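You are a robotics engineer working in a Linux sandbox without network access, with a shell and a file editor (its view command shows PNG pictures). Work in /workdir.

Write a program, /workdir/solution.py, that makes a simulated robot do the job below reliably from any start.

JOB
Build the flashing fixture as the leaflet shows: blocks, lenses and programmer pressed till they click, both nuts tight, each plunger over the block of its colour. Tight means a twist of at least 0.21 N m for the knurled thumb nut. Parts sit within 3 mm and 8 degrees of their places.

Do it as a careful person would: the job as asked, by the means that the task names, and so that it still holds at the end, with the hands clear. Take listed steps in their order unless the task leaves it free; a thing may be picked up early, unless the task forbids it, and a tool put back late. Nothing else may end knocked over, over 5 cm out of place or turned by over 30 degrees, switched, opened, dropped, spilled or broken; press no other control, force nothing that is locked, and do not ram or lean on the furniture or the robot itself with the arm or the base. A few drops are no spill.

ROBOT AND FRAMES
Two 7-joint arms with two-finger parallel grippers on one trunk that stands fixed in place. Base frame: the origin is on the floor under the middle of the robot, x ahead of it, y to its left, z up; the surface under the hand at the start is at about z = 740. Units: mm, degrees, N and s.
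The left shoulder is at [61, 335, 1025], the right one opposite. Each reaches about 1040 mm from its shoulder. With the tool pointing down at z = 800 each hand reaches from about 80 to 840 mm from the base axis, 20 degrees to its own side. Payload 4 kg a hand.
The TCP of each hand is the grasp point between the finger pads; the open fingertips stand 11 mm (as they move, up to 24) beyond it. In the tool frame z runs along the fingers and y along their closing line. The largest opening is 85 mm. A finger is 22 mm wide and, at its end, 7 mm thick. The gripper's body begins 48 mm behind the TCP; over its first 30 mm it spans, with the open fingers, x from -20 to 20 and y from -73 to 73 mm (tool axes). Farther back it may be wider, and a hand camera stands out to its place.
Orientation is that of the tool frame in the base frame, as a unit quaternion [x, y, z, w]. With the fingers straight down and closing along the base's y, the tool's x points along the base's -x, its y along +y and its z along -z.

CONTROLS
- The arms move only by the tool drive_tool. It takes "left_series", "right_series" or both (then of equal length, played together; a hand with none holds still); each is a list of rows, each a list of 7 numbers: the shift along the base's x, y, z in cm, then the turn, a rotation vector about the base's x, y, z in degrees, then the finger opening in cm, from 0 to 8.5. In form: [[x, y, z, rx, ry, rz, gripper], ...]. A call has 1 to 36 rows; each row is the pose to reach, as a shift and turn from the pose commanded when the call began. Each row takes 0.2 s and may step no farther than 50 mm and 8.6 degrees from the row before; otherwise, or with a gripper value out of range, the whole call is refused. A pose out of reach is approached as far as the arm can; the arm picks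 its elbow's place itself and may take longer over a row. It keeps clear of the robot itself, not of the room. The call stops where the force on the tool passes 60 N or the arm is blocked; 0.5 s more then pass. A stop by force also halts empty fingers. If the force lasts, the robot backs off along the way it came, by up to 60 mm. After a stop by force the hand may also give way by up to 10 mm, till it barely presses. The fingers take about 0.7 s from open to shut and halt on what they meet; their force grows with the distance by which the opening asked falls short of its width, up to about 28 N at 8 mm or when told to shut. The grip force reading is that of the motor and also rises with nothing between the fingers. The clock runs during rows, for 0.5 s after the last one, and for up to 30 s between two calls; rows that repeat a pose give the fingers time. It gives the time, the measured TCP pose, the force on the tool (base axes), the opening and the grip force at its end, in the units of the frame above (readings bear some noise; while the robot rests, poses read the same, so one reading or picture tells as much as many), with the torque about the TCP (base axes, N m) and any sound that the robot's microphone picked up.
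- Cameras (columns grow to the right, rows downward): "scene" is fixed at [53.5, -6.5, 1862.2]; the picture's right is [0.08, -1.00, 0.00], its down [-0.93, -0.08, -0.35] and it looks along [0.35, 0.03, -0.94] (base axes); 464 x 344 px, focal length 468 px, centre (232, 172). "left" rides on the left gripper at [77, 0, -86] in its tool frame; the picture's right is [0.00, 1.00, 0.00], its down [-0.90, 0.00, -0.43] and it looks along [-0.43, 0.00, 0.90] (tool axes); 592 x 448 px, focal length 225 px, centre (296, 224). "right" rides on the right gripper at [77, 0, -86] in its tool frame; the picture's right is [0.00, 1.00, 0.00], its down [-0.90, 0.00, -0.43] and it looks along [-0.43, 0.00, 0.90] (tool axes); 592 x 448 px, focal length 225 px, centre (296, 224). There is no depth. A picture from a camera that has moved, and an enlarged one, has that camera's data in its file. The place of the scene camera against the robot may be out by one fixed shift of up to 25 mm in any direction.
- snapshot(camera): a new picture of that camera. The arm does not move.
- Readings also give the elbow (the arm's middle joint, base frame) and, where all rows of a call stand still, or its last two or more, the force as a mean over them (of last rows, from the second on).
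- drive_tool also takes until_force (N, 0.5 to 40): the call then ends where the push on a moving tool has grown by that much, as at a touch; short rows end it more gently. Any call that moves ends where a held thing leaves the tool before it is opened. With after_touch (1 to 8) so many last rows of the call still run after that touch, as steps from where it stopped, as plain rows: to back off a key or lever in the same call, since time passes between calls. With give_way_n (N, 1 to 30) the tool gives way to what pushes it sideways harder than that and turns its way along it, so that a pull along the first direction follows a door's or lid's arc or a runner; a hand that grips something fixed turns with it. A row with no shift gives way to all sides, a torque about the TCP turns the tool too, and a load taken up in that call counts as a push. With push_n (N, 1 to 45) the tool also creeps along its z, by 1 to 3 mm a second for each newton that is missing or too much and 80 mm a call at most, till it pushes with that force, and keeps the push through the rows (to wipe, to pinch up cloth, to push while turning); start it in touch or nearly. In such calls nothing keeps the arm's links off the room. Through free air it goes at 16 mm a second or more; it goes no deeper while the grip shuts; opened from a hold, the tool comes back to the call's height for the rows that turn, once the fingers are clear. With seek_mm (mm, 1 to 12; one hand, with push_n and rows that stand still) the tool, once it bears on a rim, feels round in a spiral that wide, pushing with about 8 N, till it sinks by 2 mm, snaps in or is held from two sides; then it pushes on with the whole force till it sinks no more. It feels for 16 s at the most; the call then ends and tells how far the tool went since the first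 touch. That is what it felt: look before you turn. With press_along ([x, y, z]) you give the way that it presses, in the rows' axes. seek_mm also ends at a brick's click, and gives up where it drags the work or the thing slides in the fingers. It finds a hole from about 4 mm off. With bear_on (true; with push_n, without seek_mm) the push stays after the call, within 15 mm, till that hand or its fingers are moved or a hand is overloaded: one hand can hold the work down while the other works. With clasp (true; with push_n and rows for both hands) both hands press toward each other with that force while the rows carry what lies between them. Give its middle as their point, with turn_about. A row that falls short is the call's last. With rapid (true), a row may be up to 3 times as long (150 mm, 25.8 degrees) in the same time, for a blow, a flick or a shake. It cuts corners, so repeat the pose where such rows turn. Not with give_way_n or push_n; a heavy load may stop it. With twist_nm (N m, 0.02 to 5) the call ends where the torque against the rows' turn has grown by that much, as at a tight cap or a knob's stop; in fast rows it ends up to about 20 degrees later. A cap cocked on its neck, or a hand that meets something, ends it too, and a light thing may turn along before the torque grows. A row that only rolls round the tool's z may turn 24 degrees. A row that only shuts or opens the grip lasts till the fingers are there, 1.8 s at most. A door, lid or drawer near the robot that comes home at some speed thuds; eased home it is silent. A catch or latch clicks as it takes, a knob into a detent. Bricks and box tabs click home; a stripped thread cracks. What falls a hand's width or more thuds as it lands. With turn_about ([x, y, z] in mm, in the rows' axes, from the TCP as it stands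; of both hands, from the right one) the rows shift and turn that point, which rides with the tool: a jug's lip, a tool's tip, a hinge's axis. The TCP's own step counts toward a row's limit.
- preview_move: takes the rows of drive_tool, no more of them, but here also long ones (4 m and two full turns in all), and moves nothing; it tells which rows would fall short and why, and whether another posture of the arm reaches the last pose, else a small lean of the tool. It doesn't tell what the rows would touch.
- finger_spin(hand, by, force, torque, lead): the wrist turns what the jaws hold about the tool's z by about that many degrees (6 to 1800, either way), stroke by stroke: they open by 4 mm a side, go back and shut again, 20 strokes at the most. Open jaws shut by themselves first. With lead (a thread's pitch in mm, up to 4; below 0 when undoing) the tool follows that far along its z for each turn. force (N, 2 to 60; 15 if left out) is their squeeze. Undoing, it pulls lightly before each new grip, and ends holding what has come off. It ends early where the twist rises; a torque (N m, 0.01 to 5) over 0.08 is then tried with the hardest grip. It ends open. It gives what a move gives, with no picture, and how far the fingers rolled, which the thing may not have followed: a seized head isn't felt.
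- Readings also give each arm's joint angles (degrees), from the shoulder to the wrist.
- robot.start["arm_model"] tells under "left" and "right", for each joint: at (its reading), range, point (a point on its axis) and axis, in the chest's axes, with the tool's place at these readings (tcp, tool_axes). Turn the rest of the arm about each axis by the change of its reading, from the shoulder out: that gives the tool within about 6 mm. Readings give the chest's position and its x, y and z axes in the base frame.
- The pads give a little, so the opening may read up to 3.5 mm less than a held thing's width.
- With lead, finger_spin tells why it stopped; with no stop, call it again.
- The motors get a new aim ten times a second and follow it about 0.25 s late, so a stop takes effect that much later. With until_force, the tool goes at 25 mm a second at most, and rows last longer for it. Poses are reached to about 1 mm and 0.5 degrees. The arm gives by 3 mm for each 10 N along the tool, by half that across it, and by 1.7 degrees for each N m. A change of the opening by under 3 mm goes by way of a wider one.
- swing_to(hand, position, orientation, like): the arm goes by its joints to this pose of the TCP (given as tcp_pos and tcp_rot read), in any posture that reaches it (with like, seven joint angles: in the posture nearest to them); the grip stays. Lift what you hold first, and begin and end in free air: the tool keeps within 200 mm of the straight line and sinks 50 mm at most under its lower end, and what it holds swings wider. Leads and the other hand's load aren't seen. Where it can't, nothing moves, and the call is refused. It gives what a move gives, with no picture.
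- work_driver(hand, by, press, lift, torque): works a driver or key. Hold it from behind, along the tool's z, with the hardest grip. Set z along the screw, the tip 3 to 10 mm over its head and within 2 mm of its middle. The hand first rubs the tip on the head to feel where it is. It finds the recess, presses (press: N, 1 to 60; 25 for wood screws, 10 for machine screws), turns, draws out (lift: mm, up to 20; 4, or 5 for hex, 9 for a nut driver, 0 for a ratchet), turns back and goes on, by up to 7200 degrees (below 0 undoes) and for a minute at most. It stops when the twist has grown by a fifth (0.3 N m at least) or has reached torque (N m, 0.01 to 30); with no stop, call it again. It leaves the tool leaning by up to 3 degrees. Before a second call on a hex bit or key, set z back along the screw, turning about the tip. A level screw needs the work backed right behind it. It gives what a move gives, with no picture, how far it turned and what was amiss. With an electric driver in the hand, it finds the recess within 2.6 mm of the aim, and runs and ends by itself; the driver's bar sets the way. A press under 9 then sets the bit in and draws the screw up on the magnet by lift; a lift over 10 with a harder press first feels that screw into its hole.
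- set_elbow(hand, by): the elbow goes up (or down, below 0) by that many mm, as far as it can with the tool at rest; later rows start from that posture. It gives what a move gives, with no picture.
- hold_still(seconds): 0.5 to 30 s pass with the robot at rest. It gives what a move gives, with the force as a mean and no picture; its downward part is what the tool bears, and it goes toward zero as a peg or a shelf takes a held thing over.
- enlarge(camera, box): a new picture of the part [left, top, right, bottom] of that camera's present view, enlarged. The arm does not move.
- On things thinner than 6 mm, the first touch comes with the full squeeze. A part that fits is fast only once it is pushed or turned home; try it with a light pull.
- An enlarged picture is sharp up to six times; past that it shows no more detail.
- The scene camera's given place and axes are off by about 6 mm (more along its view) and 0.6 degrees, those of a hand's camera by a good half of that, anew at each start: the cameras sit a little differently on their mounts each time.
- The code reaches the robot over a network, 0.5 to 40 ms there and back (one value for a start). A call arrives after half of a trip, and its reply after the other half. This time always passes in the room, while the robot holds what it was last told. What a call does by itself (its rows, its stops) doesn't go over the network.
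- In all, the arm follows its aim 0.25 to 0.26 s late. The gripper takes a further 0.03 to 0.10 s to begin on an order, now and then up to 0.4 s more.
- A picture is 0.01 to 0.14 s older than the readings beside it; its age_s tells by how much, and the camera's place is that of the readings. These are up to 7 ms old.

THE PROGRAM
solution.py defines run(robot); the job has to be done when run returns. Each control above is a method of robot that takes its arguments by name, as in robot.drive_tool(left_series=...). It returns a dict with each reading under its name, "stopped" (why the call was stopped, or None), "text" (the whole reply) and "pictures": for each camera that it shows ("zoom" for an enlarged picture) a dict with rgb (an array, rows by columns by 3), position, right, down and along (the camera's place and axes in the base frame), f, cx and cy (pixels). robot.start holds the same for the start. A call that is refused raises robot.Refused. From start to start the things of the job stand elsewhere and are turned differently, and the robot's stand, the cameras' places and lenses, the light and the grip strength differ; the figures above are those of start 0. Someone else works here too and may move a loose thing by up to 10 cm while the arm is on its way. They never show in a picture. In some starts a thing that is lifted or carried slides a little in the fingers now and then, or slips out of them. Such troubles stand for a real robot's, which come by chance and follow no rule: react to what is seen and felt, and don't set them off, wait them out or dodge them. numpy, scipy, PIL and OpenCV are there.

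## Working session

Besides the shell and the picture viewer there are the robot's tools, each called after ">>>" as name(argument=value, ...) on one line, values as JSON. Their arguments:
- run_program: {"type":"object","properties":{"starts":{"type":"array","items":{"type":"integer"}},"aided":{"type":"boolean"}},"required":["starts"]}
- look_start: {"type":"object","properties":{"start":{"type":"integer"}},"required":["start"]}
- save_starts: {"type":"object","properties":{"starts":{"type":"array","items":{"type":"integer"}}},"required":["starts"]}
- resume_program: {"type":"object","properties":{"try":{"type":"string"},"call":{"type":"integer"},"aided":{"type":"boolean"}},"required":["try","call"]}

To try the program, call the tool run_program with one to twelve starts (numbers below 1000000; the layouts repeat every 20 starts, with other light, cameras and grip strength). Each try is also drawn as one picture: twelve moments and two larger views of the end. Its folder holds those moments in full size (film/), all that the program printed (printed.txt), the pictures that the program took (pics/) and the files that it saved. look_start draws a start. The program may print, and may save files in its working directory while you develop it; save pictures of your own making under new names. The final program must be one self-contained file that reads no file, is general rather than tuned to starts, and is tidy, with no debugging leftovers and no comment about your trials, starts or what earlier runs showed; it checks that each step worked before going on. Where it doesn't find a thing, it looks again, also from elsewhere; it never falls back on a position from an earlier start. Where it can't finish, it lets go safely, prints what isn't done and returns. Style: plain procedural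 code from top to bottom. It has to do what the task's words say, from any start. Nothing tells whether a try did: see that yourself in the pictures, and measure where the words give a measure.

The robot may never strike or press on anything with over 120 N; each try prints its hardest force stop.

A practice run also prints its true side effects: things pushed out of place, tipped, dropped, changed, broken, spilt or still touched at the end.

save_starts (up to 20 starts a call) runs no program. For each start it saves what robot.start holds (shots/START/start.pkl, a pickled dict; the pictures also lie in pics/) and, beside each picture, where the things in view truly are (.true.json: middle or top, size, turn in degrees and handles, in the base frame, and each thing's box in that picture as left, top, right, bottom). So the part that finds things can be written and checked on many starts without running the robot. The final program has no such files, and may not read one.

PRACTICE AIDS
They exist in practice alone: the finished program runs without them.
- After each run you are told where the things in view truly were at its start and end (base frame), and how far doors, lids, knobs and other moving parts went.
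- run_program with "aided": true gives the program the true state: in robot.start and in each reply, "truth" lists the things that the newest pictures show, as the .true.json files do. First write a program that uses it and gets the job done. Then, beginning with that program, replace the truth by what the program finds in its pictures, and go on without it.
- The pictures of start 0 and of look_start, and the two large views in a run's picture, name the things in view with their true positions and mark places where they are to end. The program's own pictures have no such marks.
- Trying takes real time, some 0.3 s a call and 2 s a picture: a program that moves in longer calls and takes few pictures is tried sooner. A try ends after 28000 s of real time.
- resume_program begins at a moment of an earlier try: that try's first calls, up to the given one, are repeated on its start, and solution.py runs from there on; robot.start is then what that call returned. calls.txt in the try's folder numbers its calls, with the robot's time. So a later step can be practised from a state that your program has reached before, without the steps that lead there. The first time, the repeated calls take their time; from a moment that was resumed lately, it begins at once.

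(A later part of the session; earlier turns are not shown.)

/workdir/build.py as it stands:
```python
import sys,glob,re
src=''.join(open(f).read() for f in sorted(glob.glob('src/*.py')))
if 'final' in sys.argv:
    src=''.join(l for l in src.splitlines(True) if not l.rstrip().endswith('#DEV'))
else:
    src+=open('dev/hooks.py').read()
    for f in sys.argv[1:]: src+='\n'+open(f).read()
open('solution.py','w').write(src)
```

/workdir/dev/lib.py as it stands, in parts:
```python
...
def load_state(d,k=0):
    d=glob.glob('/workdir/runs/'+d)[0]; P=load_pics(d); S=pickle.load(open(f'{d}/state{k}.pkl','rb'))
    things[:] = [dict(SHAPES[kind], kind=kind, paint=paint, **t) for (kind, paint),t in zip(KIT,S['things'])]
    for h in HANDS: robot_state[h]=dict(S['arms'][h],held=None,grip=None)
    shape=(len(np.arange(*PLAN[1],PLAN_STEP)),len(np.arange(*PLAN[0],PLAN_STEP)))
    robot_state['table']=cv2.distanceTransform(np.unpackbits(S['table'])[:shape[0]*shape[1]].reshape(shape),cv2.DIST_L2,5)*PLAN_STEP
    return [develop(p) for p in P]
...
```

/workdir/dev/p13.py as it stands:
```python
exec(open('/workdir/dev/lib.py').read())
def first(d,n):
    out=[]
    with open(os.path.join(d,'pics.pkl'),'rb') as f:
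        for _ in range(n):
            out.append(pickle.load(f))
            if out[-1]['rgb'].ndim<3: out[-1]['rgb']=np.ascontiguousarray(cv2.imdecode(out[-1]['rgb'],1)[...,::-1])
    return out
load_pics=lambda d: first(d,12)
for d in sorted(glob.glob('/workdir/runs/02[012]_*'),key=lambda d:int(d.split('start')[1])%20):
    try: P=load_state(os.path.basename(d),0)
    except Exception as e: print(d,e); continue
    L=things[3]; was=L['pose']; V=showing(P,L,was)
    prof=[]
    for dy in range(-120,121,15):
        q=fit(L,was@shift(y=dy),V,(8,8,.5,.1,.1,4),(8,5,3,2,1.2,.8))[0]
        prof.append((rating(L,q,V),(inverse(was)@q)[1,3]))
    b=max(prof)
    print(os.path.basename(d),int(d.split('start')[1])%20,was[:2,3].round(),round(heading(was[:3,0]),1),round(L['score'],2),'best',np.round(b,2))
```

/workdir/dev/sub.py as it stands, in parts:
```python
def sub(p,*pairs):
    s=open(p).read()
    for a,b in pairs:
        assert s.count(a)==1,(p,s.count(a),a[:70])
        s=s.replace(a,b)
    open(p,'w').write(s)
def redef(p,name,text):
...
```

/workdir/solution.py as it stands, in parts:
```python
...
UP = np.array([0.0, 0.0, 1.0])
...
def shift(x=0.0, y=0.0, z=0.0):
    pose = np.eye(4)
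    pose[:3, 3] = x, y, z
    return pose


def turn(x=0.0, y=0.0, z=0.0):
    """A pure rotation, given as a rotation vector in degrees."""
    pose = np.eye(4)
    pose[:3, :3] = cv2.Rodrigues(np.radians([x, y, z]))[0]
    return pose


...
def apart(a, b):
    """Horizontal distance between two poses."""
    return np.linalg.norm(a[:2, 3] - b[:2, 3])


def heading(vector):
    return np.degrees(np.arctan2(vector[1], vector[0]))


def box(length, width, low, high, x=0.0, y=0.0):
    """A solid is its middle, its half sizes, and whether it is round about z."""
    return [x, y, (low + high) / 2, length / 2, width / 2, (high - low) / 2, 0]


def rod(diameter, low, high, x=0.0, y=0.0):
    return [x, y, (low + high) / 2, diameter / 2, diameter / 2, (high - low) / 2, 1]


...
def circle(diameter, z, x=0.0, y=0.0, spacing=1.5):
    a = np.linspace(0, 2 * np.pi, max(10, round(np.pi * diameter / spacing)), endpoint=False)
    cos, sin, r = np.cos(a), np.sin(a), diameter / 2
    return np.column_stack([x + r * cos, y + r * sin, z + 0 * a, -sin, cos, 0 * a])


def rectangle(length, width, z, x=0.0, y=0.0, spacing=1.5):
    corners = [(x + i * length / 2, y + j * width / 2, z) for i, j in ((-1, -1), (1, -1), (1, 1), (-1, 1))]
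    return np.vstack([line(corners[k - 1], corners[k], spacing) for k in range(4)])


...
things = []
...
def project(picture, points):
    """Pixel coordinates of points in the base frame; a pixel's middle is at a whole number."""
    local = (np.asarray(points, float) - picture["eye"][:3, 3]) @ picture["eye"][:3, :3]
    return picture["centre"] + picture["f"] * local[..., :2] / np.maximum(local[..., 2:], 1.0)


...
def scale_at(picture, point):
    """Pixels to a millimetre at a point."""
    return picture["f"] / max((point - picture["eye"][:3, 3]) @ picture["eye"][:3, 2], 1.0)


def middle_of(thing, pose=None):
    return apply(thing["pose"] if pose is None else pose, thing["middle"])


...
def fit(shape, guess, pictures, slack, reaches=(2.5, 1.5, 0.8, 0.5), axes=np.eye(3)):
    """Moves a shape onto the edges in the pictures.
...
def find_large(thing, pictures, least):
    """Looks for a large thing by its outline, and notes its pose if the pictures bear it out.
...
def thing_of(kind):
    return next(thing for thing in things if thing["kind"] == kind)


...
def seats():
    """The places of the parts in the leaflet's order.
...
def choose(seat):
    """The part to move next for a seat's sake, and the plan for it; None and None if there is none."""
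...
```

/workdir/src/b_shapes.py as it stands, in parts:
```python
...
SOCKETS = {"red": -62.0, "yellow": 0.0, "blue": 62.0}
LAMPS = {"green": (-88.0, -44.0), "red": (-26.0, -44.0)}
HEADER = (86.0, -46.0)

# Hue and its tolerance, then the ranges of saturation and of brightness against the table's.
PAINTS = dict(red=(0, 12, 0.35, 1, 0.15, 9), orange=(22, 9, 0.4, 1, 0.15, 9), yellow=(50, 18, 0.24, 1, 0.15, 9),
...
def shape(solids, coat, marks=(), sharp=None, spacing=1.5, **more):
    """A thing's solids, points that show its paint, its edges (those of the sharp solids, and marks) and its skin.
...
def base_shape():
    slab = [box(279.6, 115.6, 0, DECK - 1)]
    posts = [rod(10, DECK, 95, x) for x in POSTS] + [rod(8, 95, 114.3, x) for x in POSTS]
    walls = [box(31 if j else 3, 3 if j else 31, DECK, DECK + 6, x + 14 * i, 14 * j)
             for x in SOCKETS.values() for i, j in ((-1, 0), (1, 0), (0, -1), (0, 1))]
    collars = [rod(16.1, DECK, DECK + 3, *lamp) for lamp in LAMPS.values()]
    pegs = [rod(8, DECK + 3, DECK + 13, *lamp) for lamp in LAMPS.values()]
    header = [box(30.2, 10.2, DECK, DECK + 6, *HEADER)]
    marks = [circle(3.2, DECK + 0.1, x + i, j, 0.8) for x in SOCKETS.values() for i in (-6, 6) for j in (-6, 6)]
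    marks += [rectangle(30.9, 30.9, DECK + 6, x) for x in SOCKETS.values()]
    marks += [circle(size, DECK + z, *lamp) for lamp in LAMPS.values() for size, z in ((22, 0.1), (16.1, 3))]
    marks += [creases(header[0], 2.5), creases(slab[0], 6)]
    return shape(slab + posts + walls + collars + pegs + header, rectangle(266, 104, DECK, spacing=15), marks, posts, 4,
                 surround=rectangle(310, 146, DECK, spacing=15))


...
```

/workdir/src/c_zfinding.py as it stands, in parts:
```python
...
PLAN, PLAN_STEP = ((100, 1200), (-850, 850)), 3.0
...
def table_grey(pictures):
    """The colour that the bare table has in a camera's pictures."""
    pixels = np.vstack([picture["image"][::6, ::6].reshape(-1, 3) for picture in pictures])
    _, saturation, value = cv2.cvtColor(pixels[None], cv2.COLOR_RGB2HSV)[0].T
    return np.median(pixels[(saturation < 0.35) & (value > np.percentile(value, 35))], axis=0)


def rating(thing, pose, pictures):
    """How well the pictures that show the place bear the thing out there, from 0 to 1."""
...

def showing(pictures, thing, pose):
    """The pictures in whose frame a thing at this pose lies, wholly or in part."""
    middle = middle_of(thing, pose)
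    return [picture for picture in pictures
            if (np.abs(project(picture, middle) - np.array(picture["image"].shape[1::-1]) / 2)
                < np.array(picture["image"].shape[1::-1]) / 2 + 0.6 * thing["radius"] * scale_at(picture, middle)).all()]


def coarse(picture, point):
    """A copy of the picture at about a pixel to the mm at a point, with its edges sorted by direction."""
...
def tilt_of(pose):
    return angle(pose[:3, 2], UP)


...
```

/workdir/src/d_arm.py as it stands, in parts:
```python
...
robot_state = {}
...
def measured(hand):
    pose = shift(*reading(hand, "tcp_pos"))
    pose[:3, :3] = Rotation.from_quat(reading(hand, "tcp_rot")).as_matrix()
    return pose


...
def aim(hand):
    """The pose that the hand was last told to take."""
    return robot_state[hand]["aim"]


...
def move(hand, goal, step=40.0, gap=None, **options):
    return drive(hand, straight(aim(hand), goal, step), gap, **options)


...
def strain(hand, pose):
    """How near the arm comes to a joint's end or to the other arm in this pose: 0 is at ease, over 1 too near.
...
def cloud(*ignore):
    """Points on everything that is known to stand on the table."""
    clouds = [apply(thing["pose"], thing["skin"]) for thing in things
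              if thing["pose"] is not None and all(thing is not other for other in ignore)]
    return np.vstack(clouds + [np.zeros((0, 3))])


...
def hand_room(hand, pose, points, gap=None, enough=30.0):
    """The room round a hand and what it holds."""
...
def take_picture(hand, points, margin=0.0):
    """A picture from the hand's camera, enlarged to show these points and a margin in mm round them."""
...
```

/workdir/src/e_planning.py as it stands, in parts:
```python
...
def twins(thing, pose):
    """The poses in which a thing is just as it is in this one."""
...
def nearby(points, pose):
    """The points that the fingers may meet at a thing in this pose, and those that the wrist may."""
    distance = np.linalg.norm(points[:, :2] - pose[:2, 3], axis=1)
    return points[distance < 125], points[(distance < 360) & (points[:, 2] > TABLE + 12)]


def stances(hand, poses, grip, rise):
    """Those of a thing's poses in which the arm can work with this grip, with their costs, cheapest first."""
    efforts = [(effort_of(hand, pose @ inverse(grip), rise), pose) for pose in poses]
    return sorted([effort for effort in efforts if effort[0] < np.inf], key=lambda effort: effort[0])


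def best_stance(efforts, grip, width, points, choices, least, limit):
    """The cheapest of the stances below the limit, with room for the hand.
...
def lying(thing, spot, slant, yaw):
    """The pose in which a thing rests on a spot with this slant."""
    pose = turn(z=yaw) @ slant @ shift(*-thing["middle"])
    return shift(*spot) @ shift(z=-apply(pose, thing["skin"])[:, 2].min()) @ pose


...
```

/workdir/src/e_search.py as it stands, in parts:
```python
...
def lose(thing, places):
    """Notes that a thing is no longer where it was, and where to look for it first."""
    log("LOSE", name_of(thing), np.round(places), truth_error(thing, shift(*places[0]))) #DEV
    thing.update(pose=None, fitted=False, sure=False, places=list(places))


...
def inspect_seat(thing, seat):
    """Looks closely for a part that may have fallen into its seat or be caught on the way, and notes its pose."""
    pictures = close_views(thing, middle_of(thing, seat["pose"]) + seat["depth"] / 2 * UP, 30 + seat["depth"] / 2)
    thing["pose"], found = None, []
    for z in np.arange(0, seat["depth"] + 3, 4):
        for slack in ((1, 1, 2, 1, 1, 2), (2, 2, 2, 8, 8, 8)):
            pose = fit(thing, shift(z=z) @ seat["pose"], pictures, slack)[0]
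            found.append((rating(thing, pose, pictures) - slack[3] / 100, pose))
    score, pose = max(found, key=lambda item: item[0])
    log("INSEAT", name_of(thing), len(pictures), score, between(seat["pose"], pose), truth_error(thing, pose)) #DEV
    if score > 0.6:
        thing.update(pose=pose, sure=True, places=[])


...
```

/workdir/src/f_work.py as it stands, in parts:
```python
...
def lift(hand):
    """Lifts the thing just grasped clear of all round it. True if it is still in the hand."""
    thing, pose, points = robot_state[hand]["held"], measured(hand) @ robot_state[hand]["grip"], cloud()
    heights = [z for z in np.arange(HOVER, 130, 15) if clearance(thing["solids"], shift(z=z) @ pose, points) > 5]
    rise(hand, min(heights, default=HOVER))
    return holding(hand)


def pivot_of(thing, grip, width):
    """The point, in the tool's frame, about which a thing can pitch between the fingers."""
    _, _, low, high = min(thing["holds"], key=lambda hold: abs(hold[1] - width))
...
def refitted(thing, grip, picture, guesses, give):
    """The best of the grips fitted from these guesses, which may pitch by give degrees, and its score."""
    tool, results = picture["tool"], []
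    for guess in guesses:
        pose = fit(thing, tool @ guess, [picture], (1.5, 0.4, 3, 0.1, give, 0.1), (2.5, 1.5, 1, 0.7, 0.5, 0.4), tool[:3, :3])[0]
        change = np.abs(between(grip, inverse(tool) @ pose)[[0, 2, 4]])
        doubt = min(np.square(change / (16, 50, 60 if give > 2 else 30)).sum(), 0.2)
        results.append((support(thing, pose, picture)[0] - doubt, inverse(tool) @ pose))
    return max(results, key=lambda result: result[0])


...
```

```bash
cd /workdir; export OMP_NUM_THREADS=1 OPENBLAS_NUM_THREADS=1; cat > dev/p17.py <<'EOF'
exec(open('/workdir/dev/p13.py').read().split('for d in')[0])
load_pics=lambda d: first(d,20)
for n in ('022_start311','021_start203','022_start313','022_start302','021_start207'):
    P=load_state(n,0); P=P[:12]
    was=[t['pose'] for t in things]
    for t in things[1:]: t['pose']=None
    find_large(thing_of('leaflet'),P,.15)
    for kind, least in (("plate", 0.4), ("bar", 0.4), ("rack tray", 0.3), ("rail tray", 0.3), ("leaflet", 0.15)):
        find_large(thing_of(kind), P, least)
    b=dict(things[0],pose=None); things[0]['pose']=None; find_large(b,P,.3); things[0]['pose']=was[0]
    print(n,[(round(apart(t['pose'],w),1),round(t['score'],2)) for t,w in zip([b]+things[1:6],was)])
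    for t,w in zip(things[6:],was[6:]): t['pose']=w
    out=[]
    for seat in seats():
        if seat['host']['kind']!='base': continue
        seat['pose']=seat['host']['pose']@seat['place']
        if seat['kind'] in ('programmer','lens','block'):
            t,plan=choose(seat); out.append(plan and (seat['kind'][:2],plan['seat']['way'][:2],round(plan['cost'],1)))
    print(out)
EOF
time python3 dev/p17.py; cat dev/lint.py; python3 build.py final; python3 dev/lint.py; awk 'length>120' solution.py | wc -l; wc solution.py
```

```text
022_start311 [(np.float64(0.1), np.float64(1.14)), (np.float64(0.0), np.float64(0.76)), (np.float64(0.0), np.float64(0.92)), (np.float64(62.7), np.float64(0.91)), (np.float64(0.0), np.float64(1.0)), (np.float64(0.0), np.float64(0.85))]
[('bl', 'cl', np.float64(3.2)), ('bl', 'cl', np.float64(2.6)), ('bl', 'cl', np.float64(3.0)), ('pr', 'cl', np.float64(2.5)), ('le', 'cl', np.float64(3.0)), ('le', 'cl', np.float64(4.1))]
021_start203 [(np.float64(0.1), np.float64(1.69)), (np.float64(0.1), np.float64(0.75)), (np.float64(0.0), np.float64(0.89)), (np.float64(256.3), np.float64(0.45)), (np.float64(0.0), np.float64(0.94)), (np.float64(0.0), np.float64(0.66))]
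[('bl', 'cl', np.float64(2.4)), ('bl', 'cl', np.float64(2.6)), ('bl', 'cl', np.float64(2.7)), ('pr', 'cl', np.float64(1.1)), ('le', 'cl', np.float64(2.7)), ('le', 'cl', np.float64(6.2))]
022_start313 [(np.float64(0.1), np.float64(1.18)), (np.float64(0.0), np.float64(0.75)), (np.float64(0.0), np.float64(0.89)), (np.float64(62.0), np.float64(0.53)), (np.float64(0.0), np.float64(0.95)), (np.float64(0.0), np.float64(0.84))]
[('bl', 'cl', np.float64(2.5)), ('bl', 'cl', np.float64(2.8)), ('bl', 'cl', np.float64(3.1)), ('pr', 'cl', np.float64(1.0)), ('le', 'cl', np.float64(2.6)), ('le', 'cl', np.float64(2.6))]
022_start302 [(np.float64(0.1), np.float64(1.19)), (np.float64(0.0), np.float64(0.77)), (np.float64(0.0), np.float64(0.8)), (np.float64(1.5), np.float64(0.49)), (np.float64(0.0), np.float64(0.88)), (np.float64(0.0), np.float64(0.86))]
[('bl', 'cl', np.float64(2.8)), ('bl', 'cl', np.float64(2.4)), ('bl', 'cl', np.float64(2.5)), ('pr', 'cl', np.float64(1.4)), ('le', 'cl', np.float64(5.8)), ('le', 'cl', np.float64(3.6))]
021_start207 [(np.float64(0.2), np.float64(1.12)), (np.float64(0.0), np.float64(0.74)), (np.float64(0.0), np.float64(0.85)), (np.float64(1.0), np.float64(0.89)), (np.float64(0.0), np.float64(0.98)), (np.float64(0.0), np.float64(0.91))]
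[('bl', 'cl', np.float64(5.6)), ('bl', 'cl', np.float64(2.4)), ('bl', 'cl', np.float64(2.7)), ('pr', 'cl', np.float64(1.1)), ('le', 'cl', np.float64(2.6)), ('le', 'cl', np.float64(3.5))]
import ast,builtins,sys
t=ast.parse(open('solution.py').read())
names=set(dir(builtins))
for n in ast.walk(t):
    if isinstance(n,(ast.FunctionDef,)): names.add(n.name)
    if isinstance(n,ast.arg): names.add(n.arg)
    if isinstance(n,ast.Name) and isinstance(n.ctx,ast.Store): names.add(n.id)
    if isinstance(n,ast.alias): names.add((n.asname or n.name).split('.')[0])
    if isinstance(n,ast.ExceptHandler) and n.name: names.add(n.name)
used={n.id for n in ast.walk(t) if isinstance(n,ast.Name) and isinstance(n.ctx,ast.Load)}
print('undefined',used-names)
print('unused',[n.name for n in t.body if isinstance(n,ast.FunctionDef) and n.name not in used])
import symtable
st=symtable.symtable(open('solution.py').read(),'s','exec'); top={s.get_name() for s in st.get_symbols() if s.is_assigned() or s.is_imported() or s.is_namespace()}|set(dir(builtins))
def walk(x):
    for s in x.get_symbols():
        if s.is_global() and s.get_name() not in top: print('global?',x.get_name(),s.get_name())
    for c in x.get_children(): walk(c)
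for c in st.get_children(): walk(c)
undefined set()
unused ['run']
18
 2119 12905 99329 solution.py
real	1m40.350s
user	1m39.884s
sys	0m0.647s
```

```bash
cd /workdir; grep -n '.\{121,\}' src/*.py | grep -v '#DEV'; grep -n '#' solution.py | grep -v -- '-----'
```

```text
src/b_shapes.py:52:    rim = [box(309 if j else 4, 4 if j else 238, 0, 10, 152.5 * i, 117 * j) for i, j in ((-1, 0), (1, 0), (0, -1), (0, 1))]
src/b_shapes.py:53:    marks = [rectangle(length, length - 71, z, spacing=12) for length, z in ((309, 0), (309, 10), (302, 4))] + list(marks)
src/b_shapes.py:108:    return shape([rod(48.1, 6.7, 15.7), rod(39.5, 0, 6.7)], circle(43, 15.7, spacing=5), [circle(37.7, 15.7), circle(33, 0)],
src/b_shapes.py:113:    return shape([rod(30, 4.9, 14.9), rod(16, 0, 4.9)], circle(20, 15, spacing=3), [circle(10.3, 0), circle(10.3, 14.9)],
src/b_shapes.py:168:WRIST_SOLIDS = [rod(92, -360, -85), box(38, 46, -130, -77, 78), box(28, 46, -130, -76, -45), box(60, 92, -185, -130, 55)]
src/c_zfinding.py:45:                < np.array(picture["image"].shape[1::-1]) / 2 + 0.6 * thing["radius"] * scale_at(picture, middle)).all()]
src/c_zfinding.py:134:        poses.append(shift(PLAN[0][0] + column * PLAN_STEP, PLAN[1][0] + row * PLAN_STEP, z) @ turn(z=yaws[row, column]))
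src/c_zfinding.py:167:    """The base's pose as one picture has it, and how firmly; no firmness at all where the picture doesn't bear it out."""
src/c_zfinding.py:361:    """Where the middle of a small thing that shows at a pixel would be, on the first flat top along the line of sight."""
src/d_arm.py:229:        if all(strain(hand, p) < allowed for p in poses) and all(hand_room(hand, p, points, gap) > needed for p in poses):
src/e_planning.py:150:    """A seat on the table. A lens is too low for slanted fingers to stand it up, so it may sink the last few mm alone."""
src/e_search.py:145:            robot_state[hand]["grey"] = table_grey([picture for picture in pictures if picture["hand"] == hand] or pictures)
src/f_work.py:42:    lose(arm["held"], [here, (arm["taken"] + here) / 2, arm["taken"]][:1 + 2 * (np.linalg.norm(here - arm["taken"]) > 130)])
src/f_work.py:130:        pose = fit(thing, tool @ guess, [picture], (1.5, 0.4, 3, 0.1, give, 0.1), (2.5, 1.5, 1, 0.7, 0.5, 0.4), tool[:3, :3])[0]
src/f_work.py:148:        options.append(refitted(thing, grip, picture, [shift(x, 0, z) @ grip for x in (0, -4, 4) for z in range(-9, 16, 3)], 2))
src/f_work.py:195:            poses = [twin for yaw in range(0, max(period, 1), 30) for twin in twins(thing, lying(thing, spot, turn(*tilt), yaw))]
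src/f_work.py:196:            pose = best_stance(stances(hand, poses, arm["grip"], 30), arm["grip"], arm["width"], nearby(points, shift(*spot)),
src/f_work.py:255:    picture = take_picture(hand, seat["pose"][:3, 3] + np.outer((0, seat["depth"]), UP), 70 if host is base and seat["place"][0, 3] else 125)
154:# Hue and its tolerance, then the ranges of saturation and of brightness against the table's.
```

```bash
cd /workdir; grep -v '^  #\|^  pic' runs/022_start313/log.txt | tail -42 | cut -c1-190; echo; grep -v '^  #' runs/022_start306/log.txt | grep -n -B12 -A6 'INSEAT plate' | cut -c1-200 | head -40
```

```text
PICK ring [-0.65  0.07 -0.01  0.   -0.    0.01] 0.9831213656640349 T[-0.5  0.1 -0.2] yaw 0.0/-55.0 tilt 0.0/0
GRIP ring [ 0.78  0.39 -0.07 -0.   -0.02 -0.  ] 0.9664222598075867
HAND ring [ 0.    0.01 -0.03] 0.9058074355125427 T[-1.   0.1 -0.3] yaw 135.3/-42.0 tilt 0.0/0
HOST [-0.2   0.25 -0.03] (0.691572904586792, np.float64(0.14854368932038836)) T[-0.2  0.1  0.1] yaw -90.0/-90.0 tilt 0.0/0
HOST2 [ 0.12 -0.25  0.03] (0.7933027744293213, np.float64(0.7281368821292775)) T[0.1 0.5 0.1] yaw -89.8/-90.0 tilt 0.0/0
ENTER [-0.29  0.13  0.26  0.03  0.06  0.17]
FEED -0.5376878606451783 [0.  0.4 2.4]
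HOME True [-0.39  0.53 -0.54  0.09 -0.09  0.17] [0.  0.4 2.4]
END ring [-0.22  0.33 -0.39] [0.97 0.97 0.97 0.43] T[-0.3 -0.2 -0. ] yaw -89.8/-42.0 tilt 0.1/0
DONE 10 call 572 clock 1048.1 MB 336
JOB ring slide left 1.7 0.0 [   0.      0.     30.12   -0.   -180.     -0.  ]
PICK ring [-0.41  0.18 -0.01 -0.   -0.    0.  ] 0.9618634499674522 T[-0.2  0.3 -0.2] yaw 0.0/-59.0 tilt 0.0/0
GRIP ring [-0.37  0.41 -0.04 -0.    0.   -0.  ] 0.922515332698822
HAND ring [ 0.   -0.01  0.01] 0.9044095277786255 T[-0.8 -0.4 -0.4] yaw 143.5/-41.0 tilt 0.1/0
HOST [ 0.1  -0.07 -0.04] (0.7304555773735046, np.float64(0.21223354958294718)) T[-0.1  0.   0.1] yaw -90.0/-90.0 tilt 0.0/0
HOST2 [-0.   -0.05  0.02] (0.8599351048469543, np.float64(0.6711026615969582)) T[ 0.2 -0.6  0.1] yaw -89.9/-90.0 tilt 0.0/0
ENTER [ 0.05  0.1   0.25  0.01 -0.04 -0.25]
FEED -0.4482136364551934 [0.8 0.1 2.7]
HOME True [ 0.25 -0.3  -0.45  0.01 -0.04 -0.25] [0.8 0.1 2.7]
END ring [ 0.54 -0.37 -0.5 ] [1.   1.   0.46 0.46] T[-0.3 -0.  -0.1] yaw -89.9/-41.0 tilt 0.1/0
DONE 11 call 592 clock 1075.8 MB 336
JOB ring rest left 8.3 0.0 [-2.5   0.   15.12  0.   90.    0.  ]
PICK ring [13.31 10.06 -0.01 -0.01 -0.04 -0.72] 0.3858511004451523 T[218.4 105.1 -24.9] yaw -11.8/-42.0 tilt 89.9/0
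LOSE ring [[645. 237. 764.]] T[204.9  95.2 -16.9] yaw 0.0/-42.0 tilt 0.0/0
INSPECT ring 3 (np.float64(0.5585571206592261), np.float64(0.00138766586173933), 'T[-0.3 -0.3 -0.9] yaw -0.0/-51.0 tilt 0.0/0')
INSPECT ring 3 False
INSPECT ring 3 (np.float64(0.48868174952826365), np.float64(87.21688267920115), 'T[211.6 118.8 -24.9] yaw -179.7/-42.0 tilt 87.2/0')
INSPECT ring 3 (np.float64(0.8113886032898638), np.float64(0.0016019287375726675), 'T[-0.6 -0.6 -0.8] yaw -0.0/-51.0 tilt 0.0/0')
SEARCH ring True
NOPLAN ring
INSPECT ring 3 (np.float64(0.530187654577652), np.float64(0.00036057257754289396), 'T[-0.8 -0.2 -0.9] yaw 0.0/-51.0 tilt 0.0/0')
INSPECT ring 3 (np.float64(0.7046323299109766), np.float64(0.0007677575832261193), 'T[-0.4 -0.2 -0.9] yaw -0.0/-51.0 tilt 0.0/0')
SEARCH ring True
NOPLAN ring
INSPECT ring 3 (np.float64(0.5800984542490122), np.float64(8.041804513359187e-05), 'T[-0.4 -0.7 -0.9] yaw -0.0/-51.0 tilt 0.0/0')
INSPECT ring 3 (np.float64(0.659986647917694), np.float64(0.0008198227791861658), 'T[-0.5 -0.3 -0.9] yaw -0.0/-51.0 tilt 0.0/0')
SEARCH ring True
NOPLAN ring
INSPECT ring 3 (np.float64(0.5735685511452638), np.float64(0.00013834821722796898), 'T[-0.3 -0.6 -0.9] yaw -0.0/-51.0 tilt 0.0/0')
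INSPECT ring 3 (np.float64(0.7207788501554163), np.float64(0.001417400284315297), 'T[-0.8 -0.7 -0.9] yaw 0.0/-51.0 tilt 0.0/0')
SEARCH ring True
NOPLAN ring

169-JOB plate slide left 1.8 0.0 [   0.     0.    19.5   -0.  -180.    -0. ]
170-  pic 72 (call 273)
171-PICK plate [ 0.04 -0.11 -0.02  0.   -0.    0.03] 0.9999990000010001 T[ 0.4  0.5 -0.1] yaw -1.7/-2.0 tilt 0.0/0
172-  pic 73 (call 277)
173-GRIP plate [ 0.42 -0.03  0.01 -0.    0.    0.06] 0.9765396118164062
174-INJECT plate B [538.03 179.9  869.41]
175-LOSE plate [[538. 180. 874.]
176- [521. 362. 817.]
177- [504. 544. 760.]] T[-2.1  0.1 56.6] yaw 0.0/-90.0 tilt 0.0/7
178-  pic 74 (call 287)
179-  pic 75 (call 290)
180-  pic 76 (call 293)
181:INSEAT plate 3 0.5793927059017447 [-0.67  0.1  35.6   3.63  2.2   0.26] T[-0.8 -0.  -1.4] yaw -89.8/-90.0 tilt 4.3/7
182-  pic 77 (call 296)
183-  pic 78 (call 299)
184-  pic 79 (call 302)
185-  pic 80 (call 306)
186-INSPECT plate 3 False
187-  pic 81 (call 309)
```

```bash
cd /workdir; export OMP_NUM_THREADS=1 OPENBLAS_NUM_THREADS=1; cat > /tmp/ed.py <<'EOF'
exec(open('dev/sub.py').read())
sub('src/b_shapes.py',
('''    rim = [box(309 if j else 4, 4 if j else 238, 0, 10, 152.5 * i, 117 * j) for i, j in ((-1, 0), (1, 0), (0, -1), (0, 1))]
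    marks = [rectangle(length, length - 71, z, spacing=12) for length, z in ((309, 0), (309, 10), (302, 4))] + list(marks)
''','''    rim = [box(309 if j else 4, 4 if j else 238, 0, 10, 152.5 * i, 117 * j) for i, j in SIDES]
    marks = [*[rectangle(size, size - 71, z, spacing=12) for size, z in ((309, 0), (309, 10), (302, 4))], *marks]
'''),
('''             for x in SOCKETS.values() for i, j in ((-1, 0), (1, 0), (0, -1), (0, 1))]''','''             for x in SOCKETS.values() for i, j in SIDES]'''),
('''HEADER = (86.0, -46.0)
''','''HEADER = (86.0, -46.0)
SIDES = ((-1, 0), (1, 0), (0, -1), (0, 1))
'''),
('''    return shape([rod(48.1, 6.7, 15.7), rod(39.5, 0, 6.7)], circle(43, 15.7, spacing=5), [circle(37.7, 15.7), circle(33, 0)],
''','''    marks = [circle(37.7, 15.7), circle(33, 0)]
    return shape([rod(48.1, 6.7, 15.7), rod(39.5, 0, 6.7)], circle(43, 15.7, spacing=5), marks,
'''),
('''    return shape([rod(30, 4.9, 14.9), rod(16, 0, 4.9)], circle(20, 15, spacing=3), [circle(10.3, 0), circle(10.3, 14.9)],
''','''    marks = [circle(10.3, 0), circle(10.3, 14.9)]
    return shape([rod(30, 4.9, 14.9), rod(16, 0, 4.9)], circle(20, 15, spacing=3), marks,
'''),
('''WRIST_SOLIDS = [rod(92, -360, -85), box(38, 46, -130, -77, 78), box(28, 46, -130, -76, -45), box(60, 92, -185, -130, 55)]''',
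'''WRIST_SOLIDS = [rod(92, -360, -85), box(38, 46, -130, -77, 78), box(28, 46, -130, -76, -45),
                box(60, 92, -185, -130, 55)]'''))
redef('src/c_zfinding.py','showing','''def showing(pictures, thing, pose):
    """The pictures in whose frame a thing at this pose lies, wholly or in part."""
    middle, views = middle_of(thing, pose), []
    for picture in pictures:
        half = np.array(picture["image"].shape[1::-1]) / 2
        if (np.abs(project(picture, middle) - half) < half + 0.6 * thing["radius"] * scale_at(picture, middle)).all():
            views.append(picture)
    return views
''')
sub('src/c_zfinding.py',
('''        poses.append(shift(PLAN[0][0] + column * PLAN_STEP, PLAN[1][0] + row * PLAN_STEP, z) @ turn(z=yaws[row, column]))
''','''        place = shift(PLAN[0][0] + column * PLAN_STEP, PLAN[1][0] + row * PLAN_STEP, z)
        poses.append(place @ turn(z=yaws[row, column]))
'''),
("""The base's pose as one picture has it, and how firmly; no firmness at all where the picture doesn't bear it out.""","""The base's pose as one picture has it, and how firmly; not at all where the picture doesn't bear it out."""),
("""Where the middle of a small thing that shows at a pixel would be, on the first flat top along the line of sight.""","""The middle of a small thing that shows at a pixel and lies on the first flat top along the line of sight."""))
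sub('src/d_arm.py',
('''        if all(strain(hand, p) < allowed for p in poses) and all(hand_room(hand, p, points, gap) > needed for p in poses):
''','''        if (all(strain(hand, pose) < allowed for pose in poses)
                and all(hand_room(hand, pose, points, gap) > needed for pose in poses)):
'''))
sub('src/e_planning.py',
("""A seat on the table. A lens is too low for slanted fingers to stand it up, so it may sink the last few mm alone.""","""A seat on the table. A lens is too low for slanted fingers to stand it up, so it may sink a few mm alone."""))
sub('src/e_search.py',
('''            robot_state[hand]["grey"] = table_grey([picture for picture in pictures if picture["hand"] == hand] or pictures)
''','''            own = [picture for picture in pictures if picture["hand"] == hand]
            robot_state[hand]["grey"] = table_grey(own or pictures)
'''),
('''            pose = fit(thing, shift(z=z) @ seat["pose"], pictures, slack)[0]
            found.append((rating(thing, pose, pictures) - slack[3] / 100, pose))
''','''            pose = fit(thing, shift(z=z) @ seat["pose"], pictures, slack, reaches)[0]
            found.append((rating(thing, pose, pictures) - slack[3] / 100, pose))
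'''),
('''        for slack in ((1, 1, 2, 1, 1, 2), (2, 2, 2, 8, 8, 8)):
''','''        for slack, reaches in (((1, 1, 2, 1, 1, 2), (2.5, 1.5, 0.8, 0.5)),
                               ((2, 2, 2, 8, 8, 8), (3, 2.5, 2.5, 1.5, 1.5, 0.8, 0.5))):
'''))
sub('src/f_work.py',
('''    lose(arm["held"], [here, (arm["taken"] + here) / 2, arm["taken"]][:1 + 2 * (np.linalg.norm(here - arm["taken"]) > 130)])
''','''    far = np.linalg.norm(here - arm["taken"]) > 130
    lose(arm["held"], [here, (arm["taken"] + here) / 2, arm["taken"]] if far else [here])
'''),
('''        pose = fit(thing, tool @ guess, [picture], (1.5, 0.4, 3, 0.1, give, 0.1), (2.5, 1.5, 1, 0.7, 0.5, 0.4), tool[:3, :3])[0]
''','''        pose = fit(thing, tool @ guess, [picture], slack, (2.5, 1.5, 1, 0.7, 0.5, 0.4), tool[:3, :3])[0]
'''),
('''    tool, results = picture["tool"], []
''','''    tool, slack, results = picture["tool"], (1.5, 0.4, 3, 0.1, give, 0.1), []
'''),
('''        options.append(refitted(thing, grip, picture, [shift(x, 0, z) @ grip for x in (0, -4, 4) for z in range(-9, 16, 3)], 2))
''','''        guesses = [shift(x, 0, z) @ grip for x in (0, -4, 4) for z in range(-9, 16, 3)]
        options.append(refitted(thing, grip, picture, guesses, 2))
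'''),
('''            poses = [twin for yaw in range(0, max(period, 1), 30) for twin in twins(thing, lying(thing, spot, turn(*tilt), yaw))]
            pose = best_stance(stances(hand, poses, arm["grip"], 30), arm["grip"], arm["width"], nearby(points, shift(*spot)),
                               [(0, 0.0, arm["width"] + 7)], 0.1, 20)[1]
''','''            poses = [twin for yaw in range(0, max(period, 1), 30)
                     for twin in twins(thing, lying(thing, spot, turn(*tilt), yaw))]
            pose = best_stance(stances(hand, poses, arm["grip"], 30), arm["grip"], arm["width"],
                               nearby(points, shift(*spot)), [(0, 0.0, arm["width"] + 7)], 0.1, 20)[1]
'''),
('''    picture = take_picture(hand, seat["pose"][:3, 3] + np.outer((0, seat["depth"]), UP), 70 if host is base and seat["place"][0, 3] else 125)
''','''    margin = 70 if host is base and seat["place"][0, 3] else 125
    picture = take_picture(hand, seat["pose"][:3, 3] + np.outer((0, seat["depth"]), UP), margin)
'''),
('''    """Lifts the thing just grasped clear of all round it. True if it is still in the hand."""
    thing, pose, points = robot_state[hand]["held"], measured(hand) @ robot_state[hand]["grip"], cloud()
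''','''    """Lifts the thing just grasped clear of all round it. True if it is still in the hand.

    A plate or bar that is caught aslant on the posts is first turned level, which frees it.
    """
    thing, pose, points = robot_state[hand]["held"], measured(hand) @ robot_state[hand]["grip"], cloud()
    if "surround" in thing and apart(pose, thing_of("base")["pose"]) < 5 and tilt_of(pose) > 1:
        level = shift(*pose[:3, 3]) @ turn(z=heading(pose[:3, 0]))
        move(hand, level @ inverse(pose) @ aim(hand))
'''))
EOF
python3 /tmp/ed.py; python3 build.py final; python3 dev/lint.py; awk 'length>120' solution.py | wc -l
cat > dev/p18.py <<'EOF'
exec(open('/workdir/dev/lib.py').read())
def log(*a): print(*a)
P=load_state('022_start306',8); ps=P[73:76]
close_views=lambda *a: ps
seat=[s for s in seats() if s['kind']=='plate'][0]; seat['pose']=seat['host']['pose']@seat['place']
t=thing_of('plate'); inspect_seat(t,seat); print(t['pose'] is not None and tilt_of(t['pose']))
if t['pose'] is not None:
    th,plan=choose(seat); print(plan and (plan['cost'],plan['hand'],plan['seat']['way']))
EOF
python3 dev/p18.py
```

```text
undefined set()
unused ['run']
0
INSEAT plate 3 0.892163721130102 [-0.08  0.18 37.17  6.51 -2.38 -0.  ] None
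7.018438787468967
(np.float64(2.283162211951982), 'left', 'slide')
```

```bash
cd /workdir; cp solution.py dev/final_v1.py
```

```text
(no output)
```

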